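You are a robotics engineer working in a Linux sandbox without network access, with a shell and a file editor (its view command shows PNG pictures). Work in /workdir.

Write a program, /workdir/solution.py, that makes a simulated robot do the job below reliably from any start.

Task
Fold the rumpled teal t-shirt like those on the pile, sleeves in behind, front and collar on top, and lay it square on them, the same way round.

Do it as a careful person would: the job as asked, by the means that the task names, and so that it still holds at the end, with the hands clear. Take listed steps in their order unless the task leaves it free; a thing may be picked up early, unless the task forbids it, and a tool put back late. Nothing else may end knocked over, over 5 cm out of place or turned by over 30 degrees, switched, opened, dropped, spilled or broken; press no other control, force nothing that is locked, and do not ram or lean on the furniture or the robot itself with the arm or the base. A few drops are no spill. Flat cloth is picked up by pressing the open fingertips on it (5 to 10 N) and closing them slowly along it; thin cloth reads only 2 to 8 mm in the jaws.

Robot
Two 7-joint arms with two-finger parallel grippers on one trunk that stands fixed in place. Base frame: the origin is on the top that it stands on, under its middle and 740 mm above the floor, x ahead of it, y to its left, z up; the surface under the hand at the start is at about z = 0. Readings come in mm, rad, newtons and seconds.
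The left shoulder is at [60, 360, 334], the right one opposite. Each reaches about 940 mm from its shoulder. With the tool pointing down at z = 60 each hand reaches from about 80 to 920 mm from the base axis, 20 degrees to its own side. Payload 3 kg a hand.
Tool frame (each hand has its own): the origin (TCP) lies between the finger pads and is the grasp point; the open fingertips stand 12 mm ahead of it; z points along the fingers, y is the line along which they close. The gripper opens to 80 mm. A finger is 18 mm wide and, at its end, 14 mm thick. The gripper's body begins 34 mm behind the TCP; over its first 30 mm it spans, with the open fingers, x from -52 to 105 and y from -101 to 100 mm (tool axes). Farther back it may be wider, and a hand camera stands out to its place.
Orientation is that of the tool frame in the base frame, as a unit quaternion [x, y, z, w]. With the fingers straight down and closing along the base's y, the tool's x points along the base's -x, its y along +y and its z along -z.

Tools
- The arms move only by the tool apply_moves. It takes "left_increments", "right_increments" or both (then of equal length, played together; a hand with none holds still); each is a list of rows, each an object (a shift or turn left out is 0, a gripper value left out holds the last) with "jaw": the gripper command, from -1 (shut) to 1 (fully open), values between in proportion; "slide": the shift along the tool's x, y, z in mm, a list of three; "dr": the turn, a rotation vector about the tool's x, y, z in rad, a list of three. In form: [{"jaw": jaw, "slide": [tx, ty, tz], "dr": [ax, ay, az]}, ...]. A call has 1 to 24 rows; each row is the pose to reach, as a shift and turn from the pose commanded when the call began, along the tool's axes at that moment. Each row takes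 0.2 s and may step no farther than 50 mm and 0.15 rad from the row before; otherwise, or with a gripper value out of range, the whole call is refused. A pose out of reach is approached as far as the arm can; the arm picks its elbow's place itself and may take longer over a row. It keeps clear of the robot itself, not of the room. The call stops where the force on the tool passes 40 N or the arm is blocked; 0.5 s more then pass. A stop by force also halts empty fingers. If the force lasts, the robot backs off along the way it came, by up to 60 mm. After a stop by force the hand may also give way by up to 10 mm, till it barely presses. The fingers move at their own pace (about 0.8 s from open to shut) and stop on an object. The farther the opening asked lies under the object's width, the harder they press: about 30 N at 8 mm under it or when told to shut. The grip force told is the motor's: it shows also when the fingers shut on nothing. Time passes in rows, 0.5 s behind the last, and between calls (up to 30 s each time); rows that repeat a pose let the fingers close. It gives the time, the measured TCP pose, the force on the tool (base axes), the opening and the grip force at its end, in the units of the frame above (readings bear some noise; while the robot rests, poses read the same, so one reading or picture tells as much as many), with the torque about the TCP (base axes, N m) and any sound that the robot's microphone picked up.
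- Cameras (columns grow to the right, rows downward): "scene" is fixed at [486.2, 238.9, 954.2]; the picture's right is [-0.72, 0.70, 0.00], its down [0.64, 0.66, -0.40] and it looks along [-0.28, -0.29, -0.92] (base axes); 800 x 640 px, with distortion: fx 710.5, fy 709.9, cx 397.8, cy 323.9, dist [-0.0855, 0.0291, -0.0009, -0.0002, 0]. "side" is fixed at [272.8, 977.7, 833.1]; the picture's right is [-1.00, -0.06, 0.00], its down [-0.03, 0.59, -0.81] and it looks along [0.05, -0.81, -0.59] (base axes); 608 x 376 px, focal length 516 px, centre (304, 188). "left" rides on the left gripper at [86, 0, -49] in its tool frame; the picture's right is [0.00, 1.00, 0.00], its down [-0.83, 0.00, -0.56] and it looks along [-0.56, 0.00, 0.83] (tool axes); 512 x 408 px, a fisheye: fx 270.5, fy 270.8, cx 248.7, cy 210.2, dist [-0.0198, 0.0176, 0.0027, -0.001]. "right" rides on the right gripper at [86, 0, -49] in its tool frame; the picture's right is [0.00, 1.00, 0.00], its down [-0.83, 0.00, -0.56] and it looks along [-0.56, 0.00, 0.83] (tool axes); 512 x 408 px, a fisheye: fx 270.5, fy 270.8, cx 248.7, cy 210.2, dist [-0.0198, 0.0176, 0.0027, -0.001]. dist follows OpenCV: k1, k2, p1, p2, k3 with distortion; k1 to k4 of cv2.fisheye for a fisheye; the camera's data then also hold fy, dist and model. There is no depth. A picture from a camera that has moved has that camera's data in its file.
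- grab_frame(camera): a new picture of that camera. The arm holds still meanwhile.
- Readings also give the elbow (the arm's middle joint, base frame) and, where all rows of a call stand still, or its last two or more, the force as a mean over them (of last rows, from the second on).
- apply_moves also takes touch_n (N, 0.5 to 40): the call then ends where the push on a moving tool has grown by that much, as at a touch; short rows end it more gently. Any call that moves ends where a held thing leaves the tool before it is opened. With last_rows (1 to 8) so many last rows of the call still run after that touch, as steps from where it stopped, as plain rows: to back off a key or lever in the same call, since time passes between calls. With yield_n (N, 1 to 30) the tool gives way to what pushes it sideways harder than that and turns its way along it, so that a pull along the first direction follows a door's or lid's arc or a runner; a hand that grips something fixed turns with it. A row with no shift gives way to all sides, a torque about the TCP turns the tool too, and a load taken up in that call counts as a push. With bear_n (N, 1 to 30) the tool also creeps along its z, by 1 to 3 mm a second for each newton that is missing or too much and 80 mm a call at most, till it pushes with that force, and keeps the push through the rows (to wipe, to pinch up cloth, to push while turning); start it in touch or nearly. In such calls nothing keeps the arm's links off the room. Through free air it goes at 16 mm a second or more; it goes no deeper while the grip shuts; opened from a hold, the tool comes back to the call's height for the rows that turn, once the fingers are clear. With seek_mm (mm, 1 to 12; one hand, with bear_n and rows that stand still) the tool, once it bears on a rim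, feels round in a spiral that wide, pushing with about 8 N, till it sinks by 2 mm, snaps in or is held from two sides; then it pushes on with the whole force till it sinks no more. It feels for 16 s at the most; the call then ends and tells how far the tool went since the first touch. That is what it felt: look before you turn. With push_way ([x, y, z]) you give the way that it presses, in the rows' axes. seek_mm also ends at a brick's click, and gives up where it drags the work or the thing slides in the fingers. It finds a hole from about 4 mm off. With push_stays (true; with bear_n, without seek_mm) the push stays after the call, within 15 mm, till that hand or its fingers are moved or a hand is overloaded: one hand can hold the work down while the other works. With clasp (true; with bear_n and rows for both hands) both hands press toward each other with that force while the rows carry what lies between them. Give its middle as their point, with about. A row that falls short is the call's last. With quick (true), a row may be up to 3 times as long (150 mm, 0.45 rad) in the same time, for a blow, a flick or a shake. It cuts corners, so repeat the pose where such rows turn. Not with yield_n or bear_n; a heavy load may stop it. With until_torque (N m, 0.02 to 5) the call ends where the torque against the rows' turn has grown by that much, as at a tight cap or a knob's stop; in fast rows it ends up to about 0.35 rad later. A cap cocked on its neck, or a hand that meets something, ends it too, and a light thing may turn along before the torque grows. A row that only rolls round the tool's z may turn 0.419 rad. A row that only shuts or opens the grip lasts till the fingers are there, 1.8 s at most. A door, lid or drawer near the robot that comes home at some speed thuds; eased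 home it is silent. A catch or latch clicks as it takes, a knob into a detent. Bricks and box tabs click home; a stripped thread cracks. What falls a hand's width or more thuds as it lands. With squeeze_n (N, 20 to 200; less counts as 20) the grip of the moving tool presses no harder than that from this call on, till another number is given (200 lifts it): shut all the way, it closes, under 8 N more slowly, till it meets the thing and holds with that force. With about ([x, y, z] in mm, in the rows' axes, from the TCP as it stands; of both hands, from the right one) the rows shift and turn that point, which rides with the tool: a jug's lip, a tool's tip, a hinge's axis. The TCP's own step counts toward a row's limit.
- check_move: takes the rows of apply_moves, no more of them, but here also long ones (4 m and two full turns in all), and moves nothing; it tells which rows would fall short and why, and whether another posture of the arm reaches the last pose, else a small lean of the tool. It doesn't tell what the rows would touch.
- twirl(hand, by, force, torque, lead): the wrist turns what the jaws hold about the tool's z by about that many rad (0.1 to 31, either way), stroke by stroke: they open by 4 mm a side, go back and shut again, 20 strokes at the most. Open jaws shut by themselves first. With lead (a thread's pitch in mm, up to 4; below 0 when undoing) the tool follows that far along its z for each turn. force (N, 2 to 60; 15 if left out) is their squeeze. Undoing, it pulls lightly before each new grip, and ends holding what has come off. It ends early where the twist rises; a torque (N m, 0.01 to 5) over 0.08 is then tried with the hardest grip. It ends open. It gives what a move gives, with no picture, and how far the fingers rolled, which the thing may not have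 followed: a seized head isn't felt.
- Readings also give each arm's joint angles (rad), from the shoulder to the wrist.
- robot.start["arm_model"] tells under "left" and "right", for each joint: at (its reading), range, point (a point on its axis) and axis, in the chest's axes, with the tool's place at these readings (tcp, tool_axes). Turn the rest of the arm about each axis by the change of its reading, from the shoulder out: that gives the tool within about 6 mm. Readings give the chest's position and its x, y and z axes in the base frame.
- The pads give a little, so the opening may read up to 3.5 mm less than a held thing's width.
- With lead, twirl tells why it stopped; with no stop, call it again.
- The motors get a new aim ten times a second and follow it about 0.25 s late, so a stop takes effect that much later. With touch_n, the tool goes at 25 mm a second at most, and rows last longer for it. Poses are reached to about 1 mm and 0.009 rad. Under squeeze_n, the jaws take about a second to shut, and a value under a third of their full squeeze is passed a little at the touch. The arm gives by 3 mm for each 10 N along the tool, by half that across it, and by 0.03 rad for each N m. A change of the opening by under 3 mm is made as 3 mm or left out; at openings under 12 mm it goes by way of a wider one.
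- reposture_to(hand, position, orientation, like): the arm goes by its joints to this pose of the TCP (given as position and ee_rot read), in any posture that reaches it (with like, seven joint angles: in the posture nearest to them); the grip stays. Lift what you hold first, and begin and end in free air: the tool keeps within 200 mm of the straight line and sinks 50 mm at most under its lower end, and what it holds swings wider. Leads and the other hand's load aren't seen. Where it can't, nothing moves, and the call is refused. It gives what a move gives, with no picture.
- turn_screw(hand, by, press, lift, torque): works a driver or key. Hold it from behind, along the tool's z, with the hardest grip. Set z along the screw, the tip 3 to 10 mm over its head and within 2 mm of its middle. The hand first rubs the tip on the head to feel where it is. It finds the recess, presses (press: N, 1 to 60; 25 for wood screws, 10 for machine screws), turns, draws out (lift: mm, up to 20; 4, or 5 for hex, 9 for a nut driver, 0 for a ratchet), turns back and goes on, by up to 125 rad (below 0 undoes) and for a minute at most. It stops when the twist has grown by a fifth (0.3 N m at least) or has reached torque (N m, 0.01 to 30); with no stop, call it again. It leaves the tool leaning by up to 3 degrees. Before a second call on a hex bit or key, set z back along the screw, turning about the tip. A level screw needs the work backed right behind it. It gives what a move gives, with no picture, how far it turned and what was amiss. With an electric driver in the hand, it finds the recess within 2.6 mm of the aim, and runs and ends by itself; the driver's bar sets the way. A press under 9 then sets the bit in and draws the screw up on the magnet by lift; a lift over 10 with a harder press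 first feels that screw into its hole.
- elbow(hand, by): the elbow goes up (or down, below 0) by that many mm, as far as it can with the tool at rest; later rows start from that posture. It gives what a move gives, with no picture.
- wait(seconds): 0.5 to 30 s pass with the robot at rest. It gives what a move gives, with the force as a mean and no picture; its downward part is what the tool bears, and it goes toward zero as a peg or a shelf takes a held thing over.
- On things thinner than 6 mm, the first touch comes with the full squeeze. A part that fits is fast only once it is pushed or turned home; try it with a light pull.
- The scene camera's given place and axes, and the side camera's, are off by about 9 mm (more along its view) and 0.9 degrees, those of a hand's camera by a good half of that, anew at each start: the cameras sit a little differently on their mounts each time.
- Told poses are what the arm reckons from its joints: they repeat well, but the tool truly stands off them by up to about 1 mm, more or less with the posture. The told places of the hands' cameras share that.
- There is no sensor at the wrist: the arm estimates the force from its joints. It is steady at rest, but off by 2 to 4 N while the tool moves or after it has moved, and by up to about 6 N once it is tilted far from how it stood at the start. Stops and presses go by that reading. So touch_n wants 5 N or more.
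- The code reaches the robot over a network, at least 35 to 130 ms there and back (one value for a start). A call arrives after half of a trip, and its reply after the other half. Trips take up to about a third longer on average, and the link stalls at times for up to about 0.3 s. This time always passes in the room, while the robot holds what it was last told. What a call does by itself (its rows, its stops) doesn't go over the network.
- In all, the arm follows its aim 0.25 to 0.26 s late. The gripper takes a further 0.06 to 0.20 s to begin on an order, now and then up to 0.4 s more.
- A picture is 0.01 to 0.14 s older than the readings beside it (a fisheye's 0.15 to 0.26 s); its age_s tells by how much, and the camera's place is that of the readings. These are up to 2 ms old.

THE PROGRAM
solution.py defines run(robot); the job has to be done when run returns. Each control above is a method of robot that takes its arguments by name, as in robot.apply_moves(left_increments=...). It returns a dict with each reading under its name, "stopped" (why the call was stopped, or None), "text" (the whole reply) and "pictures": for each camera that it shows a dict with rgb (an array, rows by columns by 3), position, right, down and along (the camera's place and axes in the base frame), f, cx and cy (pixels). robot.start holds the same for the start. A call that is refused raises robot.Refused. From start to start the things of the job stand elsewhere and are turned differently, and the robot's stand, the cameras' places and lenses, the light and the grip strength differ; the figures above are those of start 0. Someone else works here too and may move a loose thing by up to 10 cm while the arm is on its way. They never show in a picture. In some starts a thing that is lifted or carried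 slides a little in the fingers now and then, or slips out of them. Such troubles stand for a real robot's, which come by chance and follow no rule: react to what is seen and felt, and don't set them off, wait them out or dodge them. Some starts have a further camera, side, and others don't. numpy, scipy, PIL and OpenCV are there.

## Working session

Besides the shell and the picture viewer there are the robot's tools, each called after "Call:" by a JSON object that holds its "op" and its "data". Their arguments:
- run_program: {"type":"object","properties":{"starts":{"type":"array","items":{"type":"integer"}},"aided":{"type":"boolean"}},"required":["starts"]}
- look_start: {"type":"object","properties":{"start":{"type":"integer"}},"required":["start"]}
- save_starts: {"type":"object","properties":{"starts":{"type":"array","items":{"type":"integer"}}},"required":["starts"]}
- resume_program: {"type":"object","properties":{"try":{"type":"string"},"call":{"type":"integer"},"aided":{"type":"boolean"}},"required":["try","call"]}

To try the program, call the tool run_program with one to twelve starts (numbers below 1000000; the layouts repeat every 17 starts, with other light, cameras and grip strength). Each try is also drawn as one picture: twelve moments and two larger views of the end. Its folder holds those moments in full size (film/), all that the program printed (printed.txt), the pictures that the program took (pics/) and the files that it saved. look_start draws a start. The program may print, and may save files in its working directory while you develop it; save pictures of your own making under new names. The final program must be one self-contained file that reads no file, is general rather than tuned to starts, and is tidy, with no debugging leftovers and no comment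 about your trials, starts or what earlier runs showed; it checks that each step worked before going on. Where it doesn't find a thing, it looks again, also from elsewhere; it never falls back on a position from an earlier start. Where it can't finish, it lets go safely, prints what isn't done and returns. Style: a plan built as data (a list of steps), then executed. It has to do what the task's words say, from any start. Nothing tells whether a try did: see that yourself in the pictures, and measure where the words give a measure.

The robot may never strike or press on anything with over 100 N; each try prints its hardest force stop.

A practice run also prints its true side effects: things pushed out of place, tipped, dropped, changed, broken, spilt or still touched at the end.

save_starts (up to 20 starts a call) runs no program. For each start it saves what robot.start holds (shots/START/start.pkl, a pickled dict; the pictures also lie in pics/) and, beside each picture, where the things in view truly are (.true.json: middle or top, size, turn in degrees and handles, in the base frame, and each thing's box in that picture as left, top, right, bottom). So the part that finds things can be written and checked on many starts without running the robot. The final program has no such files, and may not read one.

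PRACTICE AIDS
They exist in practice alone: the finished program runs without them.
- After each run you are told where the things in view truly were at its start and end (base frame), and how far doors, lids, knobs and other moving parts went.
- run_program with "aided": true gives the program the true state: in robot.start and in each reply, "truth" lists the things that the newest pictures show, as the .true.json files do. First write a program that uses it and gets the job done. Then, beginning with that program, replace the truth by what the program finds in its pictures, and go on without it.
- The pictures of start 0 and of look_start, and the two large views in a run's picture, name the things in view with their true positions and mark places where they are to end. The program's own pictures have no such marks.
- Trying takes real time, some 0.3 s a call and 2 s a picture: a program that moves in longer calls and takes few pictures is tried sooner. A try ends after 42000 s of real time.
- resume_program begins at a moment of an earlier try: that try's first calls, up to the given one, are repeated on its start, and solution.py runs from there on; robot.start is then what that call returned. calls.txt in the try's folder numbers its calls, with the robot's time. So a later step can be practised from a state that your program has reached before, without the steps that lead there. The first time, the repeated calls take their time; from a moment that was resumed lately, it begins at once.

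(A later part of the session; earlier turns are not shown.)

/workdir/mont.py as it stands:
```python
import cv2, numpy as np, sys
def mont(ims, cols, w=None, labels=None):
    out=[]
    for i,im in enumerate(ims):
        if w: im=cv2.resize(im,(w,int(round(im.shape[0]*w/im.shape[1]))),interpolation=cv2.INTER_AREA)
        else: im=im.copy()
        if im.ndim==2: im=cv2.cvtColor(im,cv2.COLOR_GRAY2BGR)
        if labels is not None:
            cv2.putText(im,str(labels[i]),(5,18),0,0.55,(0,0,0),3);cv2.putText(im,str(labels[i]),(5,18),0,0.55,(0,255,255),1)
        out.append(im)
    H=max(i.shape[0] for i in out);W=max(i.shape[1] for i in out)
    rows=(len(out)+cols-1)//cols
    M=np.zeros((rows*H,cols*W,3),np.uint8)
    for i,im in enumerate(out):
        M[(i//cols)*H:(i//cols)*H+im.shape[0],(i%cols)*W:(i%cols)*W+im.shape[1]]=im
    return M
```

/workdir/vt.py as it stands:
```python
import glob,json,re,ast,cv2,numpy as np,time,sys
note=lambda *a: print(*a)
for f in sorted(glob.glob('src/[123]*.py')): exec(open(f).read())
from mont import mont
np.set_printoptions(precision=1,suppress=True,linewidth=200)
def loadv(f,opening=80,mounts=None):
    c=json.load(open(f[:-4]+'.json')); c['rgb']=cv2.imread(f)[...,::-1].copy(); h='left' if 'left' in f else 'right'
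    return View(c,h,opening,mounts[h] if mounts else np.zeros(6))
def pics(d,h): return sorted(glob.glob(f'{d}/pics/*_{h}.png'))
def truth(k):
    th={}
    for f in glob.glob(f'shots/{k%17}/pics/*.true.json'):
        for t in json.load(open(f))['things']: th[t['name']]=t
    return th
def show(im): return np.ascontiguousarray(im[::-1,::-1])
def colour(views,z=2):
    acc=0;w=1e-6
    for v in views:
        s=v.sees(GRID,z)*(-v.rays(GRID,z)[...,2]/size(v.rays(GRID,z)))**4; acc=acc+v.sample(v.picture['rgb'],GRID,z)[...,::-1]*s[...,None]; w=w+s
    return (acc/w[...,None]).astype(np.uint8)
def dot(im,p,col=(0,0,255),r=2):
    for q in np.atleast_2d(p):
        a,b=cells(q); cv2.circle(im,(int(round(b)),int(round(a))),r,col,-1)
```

Call:
{"op": "run_program", "data": {"starts": [119,120,121,122,123,125,126,128,130,131,133,134], "aided": false}}

```text
start 119: the program ran to its end; ended at 120 s after 95 calls; force stops 0; side effects: none; picture: runs/018_start119/film.png
truly, at the start (base frame, mm): teal t-shirt middle [337.0, -287.0, 11.0], its own corners (two of the hem, then the upper outer ends) [[394.0, -145.0, 2.0], [542.0, -366.0, 2.0], [263.0, -436.0, 3.0], [280.0, -98.0, 1.0]], the middle of its top edge [219.0, -310.0, 3.0], 55% lying open; folded teal t-shirt middle [388.0, 212.0, 31.0], turned 118.0 degrees; folded blue t-shirt middle [382.0, 207.0, 10.0], turned 115.0 degrees
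truly, at the end (base frame, mm): teal t-shirt middle [391.0, 210.0, 54.0], its own corners (two of the hem, then the upper outer ends) [[313.0, 128.0, 54.0], [284.0, 192.0, 47.0], [385.0, 156.0, 55.0], [397.0, 215.0, 47.0]], the middle of its top edge [304.0, 166.0, 51.0], 26% lying open; folded teal t-shirt middle [388.0, 212.0, 31.0], turned 118.0 degrees; folded blue t-shirt middle [382.0, 207.0, 10.0], turned 115.0 degrees; wax bar middle [360.0, 470.0, 9.0], turned 82.0 degrees; candle tin middle [480.0, 480.0, 10.0], turned 100.0 degrees; green mailer left inner wall middle [455.0, 606.0, 2.0], turned to -0.0 degrees (shut 90.0, open 0.0)
truly, parts that move: green mailer left inner wall turns from 90 (shut) to 0 (open) degrees: -0 at the start, -0 to -0 on the way, -0 at the end; green mailer left wall top turns from 90 (shut) to 0 (open) degrees: -0 at the start, -0 to -0 on the way, -0 at the end; green mailer left outer wall turns from 90 (shut) to 0 (open) degrees: -0 at the start, -0 to -0 on the way, -0 at the end; green mailer left lid wing turns from 90 (shut) to 0 (open) degrees: 0 at the start, 0 to 0 on the way, 0 at the end; green mailer left back ear turns from 90 (shut) to 0 (open) degrees: 0 at the start, 0 to 0 on the way, 0 at the end
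The shirt lies folded on the pile.

start 120: the program ran to its end; ended at 114 s after 95 calls; force stops 0; side effects: none; picture: runs/018_start120/film.png
truly, at the start (base frame, mm): teal t-shirt middle [334.0, -299.0, 11.0], its own corners (two of the hem, then the upper outer ends) [[379.0, -153.0, 2.0], [545.0, -361.0, 2.0], [273.0, -454.0, 3.0], [262.0, -115.0, 1.0]], the middle of its top edge [218.0, -332.0, 3.0], 55% lying open; folded teal t-shirt middle [432.0, 261.0, 31.0], turned 106.0 degrees; folded blue t-shirt middle [423.0, 249.0, 10.0], turned 103.0 degrees
truly, at the end (base frame, mm): teal t-shirt middle [434.0, 258.0, 54.0], its own corners (two of the hem, then the upper outer ends) [[350.0, 194.0, 50.0], [331.0, 261.0, 50.0], [430.0, 209.0, 61.0], [433.0, 247.0, 46.0]], the middle of its top edge [336.0, 231.0, 47.0], 27% lying open; folded teal t-shirt middle [432.0, 261.0, 31.0], turned 106.0 degrees; wax bar middle [360.0, 470.0, 9.0], turned 82.0 degrees; folded blue t-shirt middle [423.0, 249.0, 10.0], turned 103.0 degrees; candle tin middle [480.0, 480.0, 10.0], turned 100.0 degrees; green mailer left inner wall middle [455.0, 606.0, 2.0], turned to -0.0 degrees (shut 90.0, open 0.0); green mailer left wall top middle [455.0, 640.0, 2.0], turned to -0.0 degrees (shut 90.0, open 0.0); green mailer left outer wall middle [455.0, 675.0, 2.0], turned to -0.0 degrees (shut 90.0, open 0.0); green mailer left back ear middle [379.0, 690.0, 2.0], turned to 0.0 degrees (shut 90.0, open 0.0)
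truly, parts that move: green mailer left inner wall turns from 90 (shut) to 0 (open) degrees: -0 at the start, -0 to -0 on the way, -0 at the end; green mailer left wall top turns from 90 (shut) to 0 (open) degrees: -0 at the start, -0 to -0 on the way, -0 at the end; green mailer left outer wall turns from 90 (shut) to 0 (open) degrees: -0 at the start, -0 to -0 on the way, -0 at the end; green mailer left back ear turns from 90 (shut) to 0 (open) degrees: 0 at the start, 0 to 0 on the way, 0 at the end; green mailer left lid wing turns from 90 (shut) to 0 (open) degrees: 0 at the start, 0 to 0 on the way, 0 at the end
The shirt lies folded on the pile.

start 121: the program ran to its end; ended at 112 s after 95 calls; force stops 0; side effects: none; picture: runs/018_start121/film.png
truly, at the start (base frame, mm): teal t-shirt middle [315.0, -378.0, 11.0], its own corners (two of the hem, then the upper outer ends) [[398.0, -249.0, 2.0], [502.0, -494.0, 2.0], [216.0, -511.0, 3.0], [295.0, -182.0, 1.0]], the middle of its top edge [195.0, -378.0, 3.0], 55% lying open; folded teal t-shirt middle [338.0, 114.0, 31.0], turned 76.0 degrees; folded blue t-shirt middle [328.0, 115.0, 10.0], turned 73.0 degrees
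truly, at the end (base frame, mm): teal t-shirt middle [342.0, 112.0, 54.0], its own corners (two of the hem, then the upper outer ends) [[239.0, 96.0, 51.0], [261.0, 168.0, 52.0], [303.0, 75.0, 55.0], [347.0, 132.0, 48.0]], the middle of its top edge [250.0, 154.0, 46.0], 27% lying open; folded teal t-shirt middle [338.0, 114.0, 31.0], turned 76.0 degrees; folded blue t-shirt middle [328.0, 115.0, 10.0], turned 73.0 degrees; candle tin middle [430.0, 380.0, 10.0], turned 100.0 degrees; wax bar middle [310.0, 370.0, 9.0], turned 82.0 degrees; green mailer left inner wall middle [405.0, 506.0, 2.0], turned to -0.0 degrees (shut 90.0, open 0.0)
truly, parts that move: green mailer left inner wall turns from 90 (shut) to 0 (open) degrees: -0 at the start, -0 to -0 on the way, -0 at the end; green mailer left wall top turns from 90 (shut) to 0 (open) degrees: -0 at the start, -0 to -0 on the way, -0 at the end; green mailer left outer wall turns from 90 (shut) to 0 (open) degrees: -0 at the start, -0 to -0 on the way, -0 at the end; green mailer left front ear turns from 90 (shut) to 0 (open) degrees: -0 at the start, -0 to -0 on the way, -0 at the end; green mailer left back ear turns from 90 (shut) to 0 (open) degrees: 0 at the start, 0 to 0 on the way, 0 at the end; green mailer left lid wing turns from 90 (shut) to 0 (open) degrees: 0 at the start, 0 to 0 on the way, 0 at the end
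The shirt lies folded on the pile.

start 122: the program ran to its end; ended at 119 s after 95 calls; force stops 0; side effects: none; picture: runs/018_start122/film.png
truly, at the start (base frame, mm): teal t-shirt middle [341.0, -99.0, 11.0], its own corners (two of the hem, then the upper outer ends) [[453.0, 7.0, 2.0], [494.0, -257.0, 2.0], [212.0, -203.0, 3.0], [370.0, 97.0, 1.0]], the middle of its top edge [224.0, -70.0, 3.0], 55% lying open; folded teal t-shirt middle [322.0, 339.0, 31.0], turned 95.0 degrees; folded blue t-shirt middle [310.0, 331.0, 10.0], turned 93.0 degrees; candle tin middle [480.0, 580.0, 10.0], turned 100.0 degrees
truly, at the end (base frame, mm): teal t-shirt middle [320.0, 335.0, 54.0], its own corners (two of the hem, then the upper outer ends) [[224.0, 278.0, 53.0], [213.0, 344.0, 54.0], [299.0, 286.0, 56.0], [315.0, 350.0, 46.0]], the middle of its top edge [220.0, 326.0, 51.0], 27% lying open; folded teal t-shirt middle [322.0, 339.0, 31.0], turned 95.0 degrees; wax bar middle [360.0, 570.0, 9.0], turned 82.0 degrees; folded blue t-shirt middle [310.0, 331.0, 10.0], turned 93.0 degrees; candle tin middle [480.0, 580.0, 10.0], turned 100.0 degrees; green mailer left inner wall middle [455.0, 706.0, 2.0], turned to -0.0 degrees (shut 90.0, open 0.0); green mailer left wall top middle [455.0, 740.0, 2.0], turned to -0.0 degrees (shut 90.0, open 0.0)
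truly, parts that move: green mailer left inner wall turns from 90 (shut) to 0 (open) degrees: -0 at the start, -0 to -0 on the way, -0 at the end; green mailer left lid wing turns from 90 (shut) to 0 (open) degrees: 0 at the start, 0 to 0 on the way, 0 at the end; green mailer left outer wall turns from 90 (shut) to 0 (open) degrees: -0 at the start, -0 to -0 on the way, -0 at the end; green mailer left wall top turns from 90 (shut) to 0 (open) degrees: -0 at the start, -0 to -0 on the way, -0 at the end
The shirt lies folded on the pile.

start 123: the program ran to its end; ended at 108 s after 95 calls; force stops 0; side effects: none; picture: runs/018_start123/film.png
truly, at the start (base frame, mm): teal t-shirt middle [336.0, -301.0, 11.0], its own corners (two of the hem, then the upper outer ends) [[423.0, -176.0, 2.0], [517.0, -425.0, 2.0], [231.0, -430.0, 3.0], [324.0, -104.0, 1.0]], the middle of its top edge [215.0, -297.0, 3.0], 55% lying open; folded teal t-shirt middle [449.0, 172.0, 31.0], turned 90.0 degrees; folded blue t-shirt middle [439.0, 169.0, 10.0], turned 88.0 degrees
truly, at the end (base frame, mm): teal t-shirt middle [455.0, 166.0, 55.0], its own corners (two of the hem, then the upper outer ends) [[355.0, 132.0, 51.0], [354.0, 200.0, 49.0], [437.0, 110.0, 55.0], [454.0, 159.0, 47.0]], the middle of its top edge [353.0, 171.0, 48.0], 27% lying open; folded teal t-shirt middle [449.0, 172.0, 31.0], turned 90.0 degrees; folded blue t-shirt middle [439.0, 169.0, 10.0], turned 88.0 degrees; candle tin middle [480.0, 480.0, 10.0], turned 100.0 degrees; wax bar middle [360.0, 470.0, 9.0], turned 82.0 degrees; green mailer left inner wall middle [455.0, 606.0, 2.0], turned to -0.0 degrees (shut 90.0, open 0.0)
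truly, parts that move: green mailer left inner wall turns from 90 (shut) to 0 (open) degrees: -0 at the start, -0 to -0 on the way, -0 at the end; green mailer left wall top turns from 90 (shut) to 0 (open) degrees: -0 at the start, -0 to -0 on the way, -0 at the end; green mailer left outer wall turns from 90 (shut) to 0 (open) degrees: -0 at the start, -0 to -0 on the way, -0 at the end; green mailer left back ear turns from 90 (shut) to 0 (open) degrees: 0 at the start, 0 to 0 on the way, 0 at the end
The shirt lies folded on the pile.

start 125: the program ran to its end; ended at 113 s after 95 calls; force stops 0; side effects: none; picture: runs/018_start125/film.png
truly, at the start (base frame, mm): teal t-shirt middle [316.0, -267.0, 11.0], its own corners (two of the hem, then the upper outer ends) [[363.0, -121.0, 2.0], [526.0, -332.0, 2.0], [254.0, -421.0, 3.0], [247.0, -82.0, 1.0]], the middle of its top edge [200.0, -298.0, 3.0], 55% lying open; folded teal t-shirt middle [337.0, 130.0, 31.0], turned 106.0 degrees; folded blue t-shirt middle [327.0, 118.0, 10.0], turned 103.0 degrees
truly, at the end (base frame, mm): teal t-shirt middle [335.0, 131.0, 55.0], its own corners (two of the hem, then the upper outer ends) [[242.0, 52.0, 56.0], [241.0, 132.0, 68.0], [342.0, 84.0, 62.0], [344.0, 157.0, 47.0]], the middle of its top edge [257.0, 95.0, 63.0], 27% lying open; folded teal t-shirt middle [337.0, 130.0, 31.0], turned 106.0 degrees; folded blue t-shirt middle [327.0, 118.0, 10.0], turned 103.0 degrees; wax bar middle [310.0, 420.0, 9.0], turned 82.0 degrees; candle tin middle [430.0, 430.0, 10.0], turned 100.0 degrees; green mailer left inner wall middle [405.0, 556.0, 2.0], turned to -0.0 degrees (shut 90.0, open 0.0)
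truly, parts that move: green mailer left inner wall turns from 90 (shut) to 0 (open) degrees: -0 at the start, -0 to -0 on the way, -0 at the end; green mailer left wall top turns from 90 (shut) to 0 (open) degrees: -0 at the start, -0 to -0 on the way, -0 at the end; green mailer left outer wall turns from 90 (shut) to 0 (open) degrees: -0 at the start, -0 to -0 on the way, -0 at the end; green mailer left front ear turns from 90 (shut) to 0 (open) degrees: -0 at the start, -0 to -0 on the way, -0 at the end; green mailer left back ear turns from 90 (shut) to 0 (open) degrees: 0 at the start, 0 to 0 on the way, 0 at the end
The shirt lies folded on the pile.

start 126: the program ran to its end; ended at 122 s after 95 calls; force stops 0; side effects: none; picture: runs/018_start126/film.png
truly, at the start (base frame, mm): teal t-shirt middle [296.0, -102.0, 11.0], its own corners (two of the hem, then the upper outer ends) [[340.0, 45.0, 2.0], [508.0, -163.0, 2.0], [237.0, -258.0, 3.0], [223.0, 81.0, 1.0]], the middle of its top edge [181.0, -136.0, 3.0], 55% lying open; folded teal t-shirt middle [280.0, 350.0, 31.0], turned 95.0 degrees; folded blue t-shirt middle [268.0, 342.0, 10.0], turned 93.0 degrees; candle tin middle [430.0, 580.0, 10.0], turned 100.0 degrees
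truly, at the end (base frame, mm): teal t-shirt middle [287.0, 348.0, 54.0], its own corners (two of the hem, then the upper outer ends) [[188.0, 304.0, 62.0], [181.0, 378.0, 55.0], [262.0, 300.0, 63.0], [278.0, 382.0, 50.0]], the middle of its top edge [186.0, 343.0, 59.0], 25% lying open; folded teal t-shirt middle [280.0, 350.0, 31.0], turned 95.0 degrees; candle tin middle [430.0, 580.0, 10.0], turned 100.0 degrees; wax bar middle [310.0, 570.0, 9.0], turned 82.0 degrees; folded blue t-shirt middle [268.0, 342.0, 10.0], turned 93.0 degrees; green mailer left inner wall middle [405.0, 706.0, 2.0], turned to -0.0 degrees (shut 90.0, open 0.0); green mailer left wall top middle [405.0, 740.0, 2.0], turned to -0.0 degrees (shut 90.0, open 0.0); green mailer left outer wall middle [405.0, 775.0, 2.0], turned to -0.0 degrees (shut 90.0, open 0.0); green mailer left back ear middle [329.0, 790.0, 2.0], turned to 0.0 degrees (shut 90.0, open 0.0)
truly, parts that move: green mailer left lid wing turns from 90 (shut) to 0 (open) degrees: 0 at the start, 0 to 0 on the way, 0 at the end; green mailer left inner wall turns from 90 (shut) to 0 (open) degrees: -0 at the start, -0 to -0 on the way, -0 at the end; green mailer left wall top turns from 90 (shut) to 0 (open) degrees: -0 at the start, -0 to -0 on the way, -0 at the end; green mailer left outer wall turns from 90 (shut) to 0 (open) degrees: -0 at the start, -0 to -0 on the way, -0 at the end; green mailer left back ear turns from 90 (shut) to 0 (open) degrees: 0 at the start, 0 to 0 on the way, 0 at the end
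The shirt lies folded on the pile.

start 128: the program ran to its end; ended at 112 s after 95 calls; force stops 0; side effects: none; picture: runs/018_start128/film.png
truly, at the start (base frame, mm): teal t-shirt middle [300.0, -157.0, 11.0], its own corners (two of the hem, then the upper outer ends) [[392.0, -34.0, 2.0], [478.0, -286.0, 2.0], [191.0, -283.0, 3.0], [295.0, 40.0, 1.0]], the middle of its top edge [180.0, -149.0, 3.0], 55% lying open; folded teal t-shirt middle [303.0, 164.0, 31.0], turned 58.0 degrees; folded blue t-shirt middle [294.0, 162.0, 10.0], turned 55.0 degrees
truly, at the end (base frame, mm): teal t-shirt middle [303.0, 163.0, 54.0], its own corners (two of the hem, then the upper outer ends) [[195.0, 168.0, 50.0], [248.0, 243.0, 63.0], [251.0, 144.0, 65.0], [315.0, 179.0, 47.0]], the middle of its top edge [221.0, 215.0, 43.0], 27% lying open; folded teal t-shirt middle [303.0, 164.0, 31.0], turned 58.0 degrees; folded blue t-shirt middle [294.0, 162.0, 10.0], turned 55.0 degrees; candle tin middle [430.0, 530.0, 10.0], turned 100.0 degrees
truly, parts that move: green mailer left inner wall turns from 90 (shut) to 0 (open) degrees: -0 at the start, -0 to -0 on the way, -0 at the end
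The shirt lies folded on the pile.

start 130: the program ran to its end; ended at 112 s after 95 calls; force stops 0; side effects: none; picture: runs/018_start130/film.png
truly, at the start (base frame, mm): teal t-shirt middle [294.0, -145.0, 11.0], its own corners (two of the hem, then the upper outer ends) [[375.0, -15.0, 2.0], [482.0, -259.0, 2.0], [196.0, -280.0, 3.0], [271.0, 51.0, 1.0]], the middle of its top edge [173.0, -147.0, 3.0], 55% lying open; folded teal t-shirt middle [402.0, 186.0, 31.0], turned 84.0 degrees; folded blue t-shirt middle [392.0, 188.0, 10.0], turned 82.0 degrees
truly, at the end (base frame, mm): teal t-shirt middle [403.0, 182.0, 54.0], its own corners (two of the hem, then the upper outer ends) [[299.0, 157.0, 50.0], [305.0, 224.0, 55.0], [367.0, 143.0, 55.0], [416.0, 214.0, 51.0]], the middle of its top edge [305.0, 210.0, 54.0], 26% lying open; folded teal t-shirt middle [402.0, 186.0, 31.0], turned 84.0 degrees; folded blue t-shirt middle [392.0, 188.0, 10.0], turned 82.0 degrees; candle tin middle [430.0, 530.0, 10.0], turned 100.0 degrees; wax bar middle [310.0, 520.0, 9.0], turned 82.0 degrees
truly, parts that move: green mailer left inner wall turns from 90 (shut) to 0 (open) degrees: -0 at the start, -0 to -0 on the way, -0 at the end; green mailer left wall top turns from 90 (shut) to 0 (open) degrees: -0 at the start, -0 to -0 on the way, -0 at the end
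The shirt lies folded on the pile.

start 131: the program ran to its end; ended at 111 s after 95 calls; force stops 0; side effects: none; picture: runs/018_start131/film.png
truly, at the start (base frame, mm): teal t-shirt middle [309.0, -135.0, 11.0], its own corners (two of the hem, then the upper outer ends) [[406.0, -17.0, 2.0], [481.0, -272.0, 2.0], [194.0, -256.0, 3.0], [312.0, 62.0, 1.0]], the middle of its top edge [189.0, -122.0, 3.0], 54% lying open; folded teal t-shirt middle [307.0, 198.0, 31.0], turned 67.0 degrees; folded blue t-shirt middle [298.0, 194.0, 10.0], turned 65.0 degrees
truly, at the end (base frame, mm): teal t-shirt middle [309.0, 192.0, 57.0], its own corners (two of the hem, then the upper outer ends) [[197.0, 178.0, 49.0], [230.0, 265.0, 65.0], [270.0, 183.0, 74.0], [321.0, 185.0, 46.0]], the middle of its top edge [238.0, 244.0, 64.0], 26% lying open; folded teal t-shirt middle [307.0, 198.0, 31.0], turned 67.0 degrees; folded blue t-shirt middle [298.0, 194.0, 10.0], turned 65.0 degrees; candle tin middle [430.0, 530.0, 10.0], turned 100.0 degrees; wax bar middle [310.0, 520.0, 9.0], turned 82.0 degrees
truly, parts that move: green mailer left inner wall turns from 90 (shut) to 0 (open) degrees: -0 at the start, -0 to -0 on the way, -0 at the end; green mailer left wall top turns from 90 (shut) to 0 (open) degrees: -0 at the start, -0 to -0 on the way, -0 at the end
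The shirt lies folded on the pile.

start 133: the program ran to its end; ended at 109 s after 95 calls; force stops 0; side effects: none; picture: runs/018_start133/film.png
truly, at the start (base frame, mm): teal t-shirt middle [297.0, -153.0, 11.0], its own corners (two of the hem, then the upper outer ends) [[351.0, -9.0, 2.0], [503.0, -228.0, 2.0], [226.0, -303.0, 3.0], [237.0, 36.0, 1.0]], the middle of its top edge [179.0, -178.0, 3.0], 55% lying open; folded teal t-shirt middle [272.0, 221.0, 31.0], turned 116.0 degrees; folded blue t-shirt middle [265.0, 215.0, 10.0], turned 113.0 degrees
truly, at the end (base frame, mm): teal t-shirt middle [272.0, 226.0, 54.0], its own corners (two of the hem, then the upper outer ends) [[197.0, 121.0, 51.0], [157.0, 222.0, 51.0], [293.0, 173.0, 56.0], [269.0, 267.0, 47.0]], the middle of its top edge [199.0, 150.0, 52.0], 29% lying open; folded teal t-shirt middle [272.0, 221.0, 31.0], turned 116.0 degrees; wax bar middle [310.0, 520.0, 9.0], turned 82.0 degrees; folded blue t-shirt middle [265.0, 215.0, 10.0], turned 113.0 degrees; candle tin middle [430.0, 530.0, 10.0], turned 100.0 degrees; green mailer left inner wall middle [405.0, 656.0, 2.0], turned to -0.0 degrees (shut 90.0, open 0.0)
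truly, parts that move: green mailer left inner wall turns from 90 (shut) to 0 (open) degrees: -0 at the start, -0 to -0 on the way, -0 at the end
The shirt lies folded on the pile.

start 134: the program ran to its end; ended at 113 s after 95 calls; force stops 0; side effects: none; picture: runs/018_start134/film.png
truly, at the start (base frame, mm): teal t-shirt middle [386.0, -312.0, 11.0], its own corners (two of the hem, then the upper outer ends) [[442.0, -169.0, 2.0], [592.0, -390.0, 2.0], [314.0, -462.0, 3.0], [328.0, -123.0, 1.0]], the middle of its top edge [268.0, -336.0, 3.0], 55% lying open; folded teal t-shirt middle [388.0, 137.0, 31.0], turned 81.0 degrees; folded blue t-shirt middle [378.0, 140.0, 10.0], turned 79.0 degrees
truly, at the end (base frame, mm): teal t-shirt middle [393.0, 132.0, 56.0], its own corners (two of the hem, then the upper outer ends) [[284.0, 126.0, 57.0], [301.0, 179.0, 62.0], [363.0, 89.0, 55.0], [388.0, 127.0, 46.0]], the middle of its top edge [303.0, 153.0, 69.0], 25% lying open; folded teal t-shirt middle [388.0, 137.0, 31.0], turned 81.0 degrees; folded blue t-shirt middle [378.0, 140.0, 10.0], turned 79.0 degrees; wax bar middle [360.0, 470.0, 9.0], turned 82.0 degrees; candle tin middle [480.0, 480.0, 10.0], turned 100.0 degrees
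truly, parts that move: green mailer left inner wall turns from 90 (shut) to 0 (open) degrees: -0 at the start, -0 to -0 on the way, -0 at the end; green mailer left wall top turns from 90 (shut) to 0 (open) degrees: -0 at the start, -0 to -0 on the way, -0 at the end; green mailer left outer wall turns from 90 (shut) to 0 (open) degrees: -0 at the start, -0 to -0 on the way, -0 at the end
The shirt lies folded on the pile.
```

```bash
cd /workdir && cat ends.py && python ends.py 018 && grep -h "laid on pile\|left behind" runs/018_start*/log.txt
```

```text
"""ends.py RUN: the large end view from each try's film.png -> tmp/a.png"""
import sys,glob,cv2,numpy as np
from mont import mont
ims=[];lab=[]
for d in sorted(glob.glob(f'runs/{sys.argv[1]}_start*'),key=lambda d:int(d.split('start')[1])):
    im=cv2.imread(d+'/film.png'); c=im[600:,710:1210]; ims.append(np.clip(c*1.25,0,255).astype(np.uint8)); lab.append(d.split('start')[1])
cv2.imwrite('tmp/a.png',mont(ims,4,None,lab))
left behind 0.0
left behind 0.0
laid on pile: height 66 candle 21.377 1.657 turn 1.243 overhang 17.977
left behind 0.0
left behind 0.0
laid on pile: height 66 candle 29.395 5.141 turn 2.625 overhang 17.079
left behind 0.0
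left behind 0.0
laid on pile: height 72 candle 25.898 7.901 turn -1.279 overhang 20.058
left behind 0.0
left behind 0.0
laid on pile: height 66 candle 17.497 5.889 turn 0.299 overhang 16.885
left behind 0.0
left behind 0.0
laid on pile: height 72 candle 28.795 4.976 turn 1.679 overhang 16.569
left behind 0.0
left behind 0.0
laid on pile: height 72 candle 39.735 1.444 turn -0.214 overhang 17.801
left behind 0.0
left behind 0.0
laid on pile: height 66 candle 33.726 3.912 turn 3.603 overhang 19.974
left behind 0.0
left behind 0.0
laid on pile: height 66 candle 17.397 1.333 turn 3.461 overhang 15.68
left behind 0.0
left behind 0.0
laid on pile: height 72 candle 18.249 2.661 turn -5.405 overhang 21.415
left behind 0.0
left behind 0.0
laid on pile: height 66 candle 32.56 -1.986 turn -1.253 overhang 22.416
left behind 0.0
left behind 0.0
laid on pile: height 66 candle 19.638 -0.297 turn 10.875 overhang 25.088
left behind 0.0
left behind 0.0
laid on pile: height 72 candle 42.012 1.749 turn -0.633 overhang 17.277
```

View /workdir/tmp/a.png

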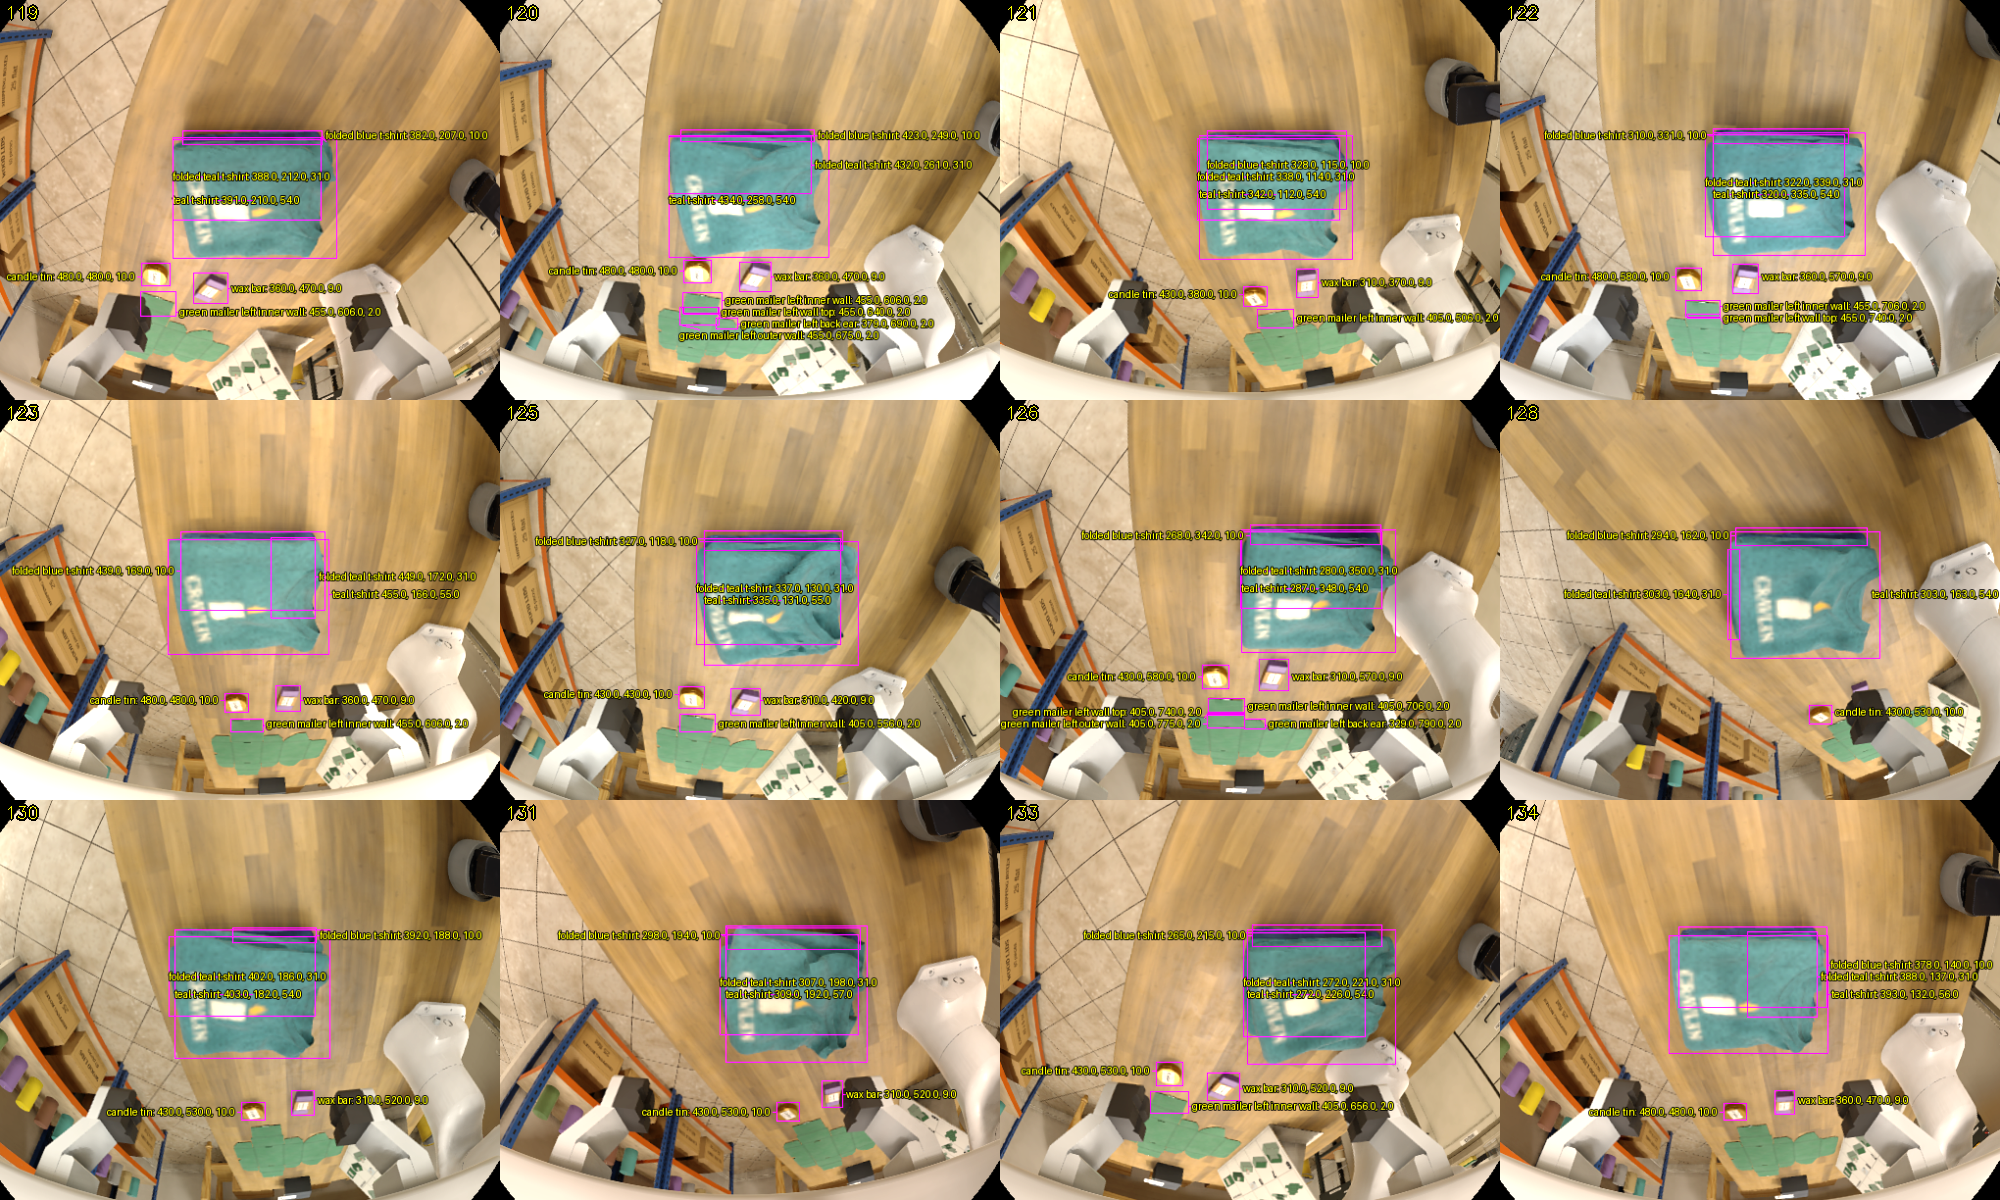

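```bash
cd /workdir && cat st.py && python st.py 018 end
```

```text
"""Stage viewer: st.py RUN STAGE [starts...]  -> tmp/a.png (top views, robot at the bottom, +y to the left)"""
from vt import *
import os,pickle
def stages(d):
    """label of the event that follows (or precedes) each pair of hand pictures"""
    L,R=pics(d,'left')[1:],pics(d,'right')[1:]; lines=open(d+'/log.txt').read().split('\n'); out={}; n=0; last=''
    for i,l in enumerate(lines):
        if l.startswith('['): last=l.split('] ')[1].split(' |')[0]
        if l.startswith('  pic') and l.endswith('right'):
            nx=lines[i+1]; tag='hover' if nx.startswith('moved?') else (nx.split('] ')[1].split(' |')[0] if nx.startswith('[') else 'after '+last)
            if tag=='hover': tag='hover '+str(sum(k.startswith('hover') for k in out))
            out[tag]=(L[n],R[n]); n+=1
    return out
def cal(d):
    f=d+'/cal.pkl'
    if not os.path.exists(f):
        vs=[loadv(p) for h in HANDS for p in pics(d,h)[:4]]; m=calibrate(vs,table_edges(vs)[0]); pickle.dump((m,{h:np.median([v.wood for v in vs if v.hand==h],0) for h in HANDS}),open(f,'wb'))
    return pickle.load(open(f,'rb'))
def views(d,tag,opening=80):
    m,w=cal(d); S=stages(d); key=[k for k in S if tag in k]
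    if not key: return None
    out=[]
    for f,h in zip(S[key[-1]],HANDS):
        c=json.load(open(f[:-4]+'.json')); c['rgb']=cv2.imread(f)[...,::-1].copy(); out.append(View(c,h,opening,m[h],w[h]))
    return out
def top(vs,F,us,vv,z,res=1.,gain=1.5):
    G=F.point(*np.meshgrid(np.arange(us[1],us[0],-res),np.arange(vv[1],vv[0],-res),indexing='ij')); acc=0; w=1e-9
    for v in vs:
        s=v.sees(G,z)*(-v.rays(G,z)[...,2]/size(v.rays(G,z)))**30; acc=acc+v.sample(v.picture['rgb'],G,z)[...,::-1]*s[...,None]; w=w+s
    return np.clip(acc/w[...,None]*gain,0,255).astype(np.uint8)
def logged(d,word):
    t=open(d+'/log.txt').read(); m=re.search(word+r' \[ *([-\d.]+) +([-\d.]+) *\] ([-\d.]+)',t)
    return Frame([float(m[1]),float(m[2])],float(m[3])) if m else None
def dirs(run,ks=()): return [d for d in sorted(glob.glob(f'runs/{run}_start*'),key=lambda d:int(d.split('start')[1])) if not ks or d.split('start')[1] in ks]
if __name__=='__main__':
    run,tag=sys.argv[1:3]; ims=[];lab=[]
    for d in dirs(run,sys.argv[3:]):
        vs=views(d,{'flat':'END spread_out','turned':'END turn_over','strip':'END fold_side','packet':'END fold_across','end':'after END stack'}[tag])
        if not vs: continue
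        if tag=='end':
            F=logged(d,'pile'); im=top(vs,F,(-150,150),(-140,140),55,0.8)
            cv2.rectangle(im,(int(51/.8),int(40/.8)),(int(229/.8),int(260/.8)),(0,0,255),1)
        elif tag=='packet':
            F=logged(d,'packet') or logged(d,'\nstrip').moved(260); im=top(vs,F,(-260,30),(-130,130),14,0.8)
        elif tag=='strip':
            F=logged(d,'\nstrip'); im=top(vs,F,(-30,460),(-125,125),10,1.)
        else:
            c=(vs[0].position+vs[1].position)[:2]/2; im=top(vs,Frame([410,c[1]],0),(-230,230),(-270,270),3,1.3)
        ims.append(im); lab.append(d.split('start')[1])
    cv2.imwrite('tmp/a.png',mont(ims,{'strip':6,'flat':4,'turned':4}.get(tag,4),None,lab))
```

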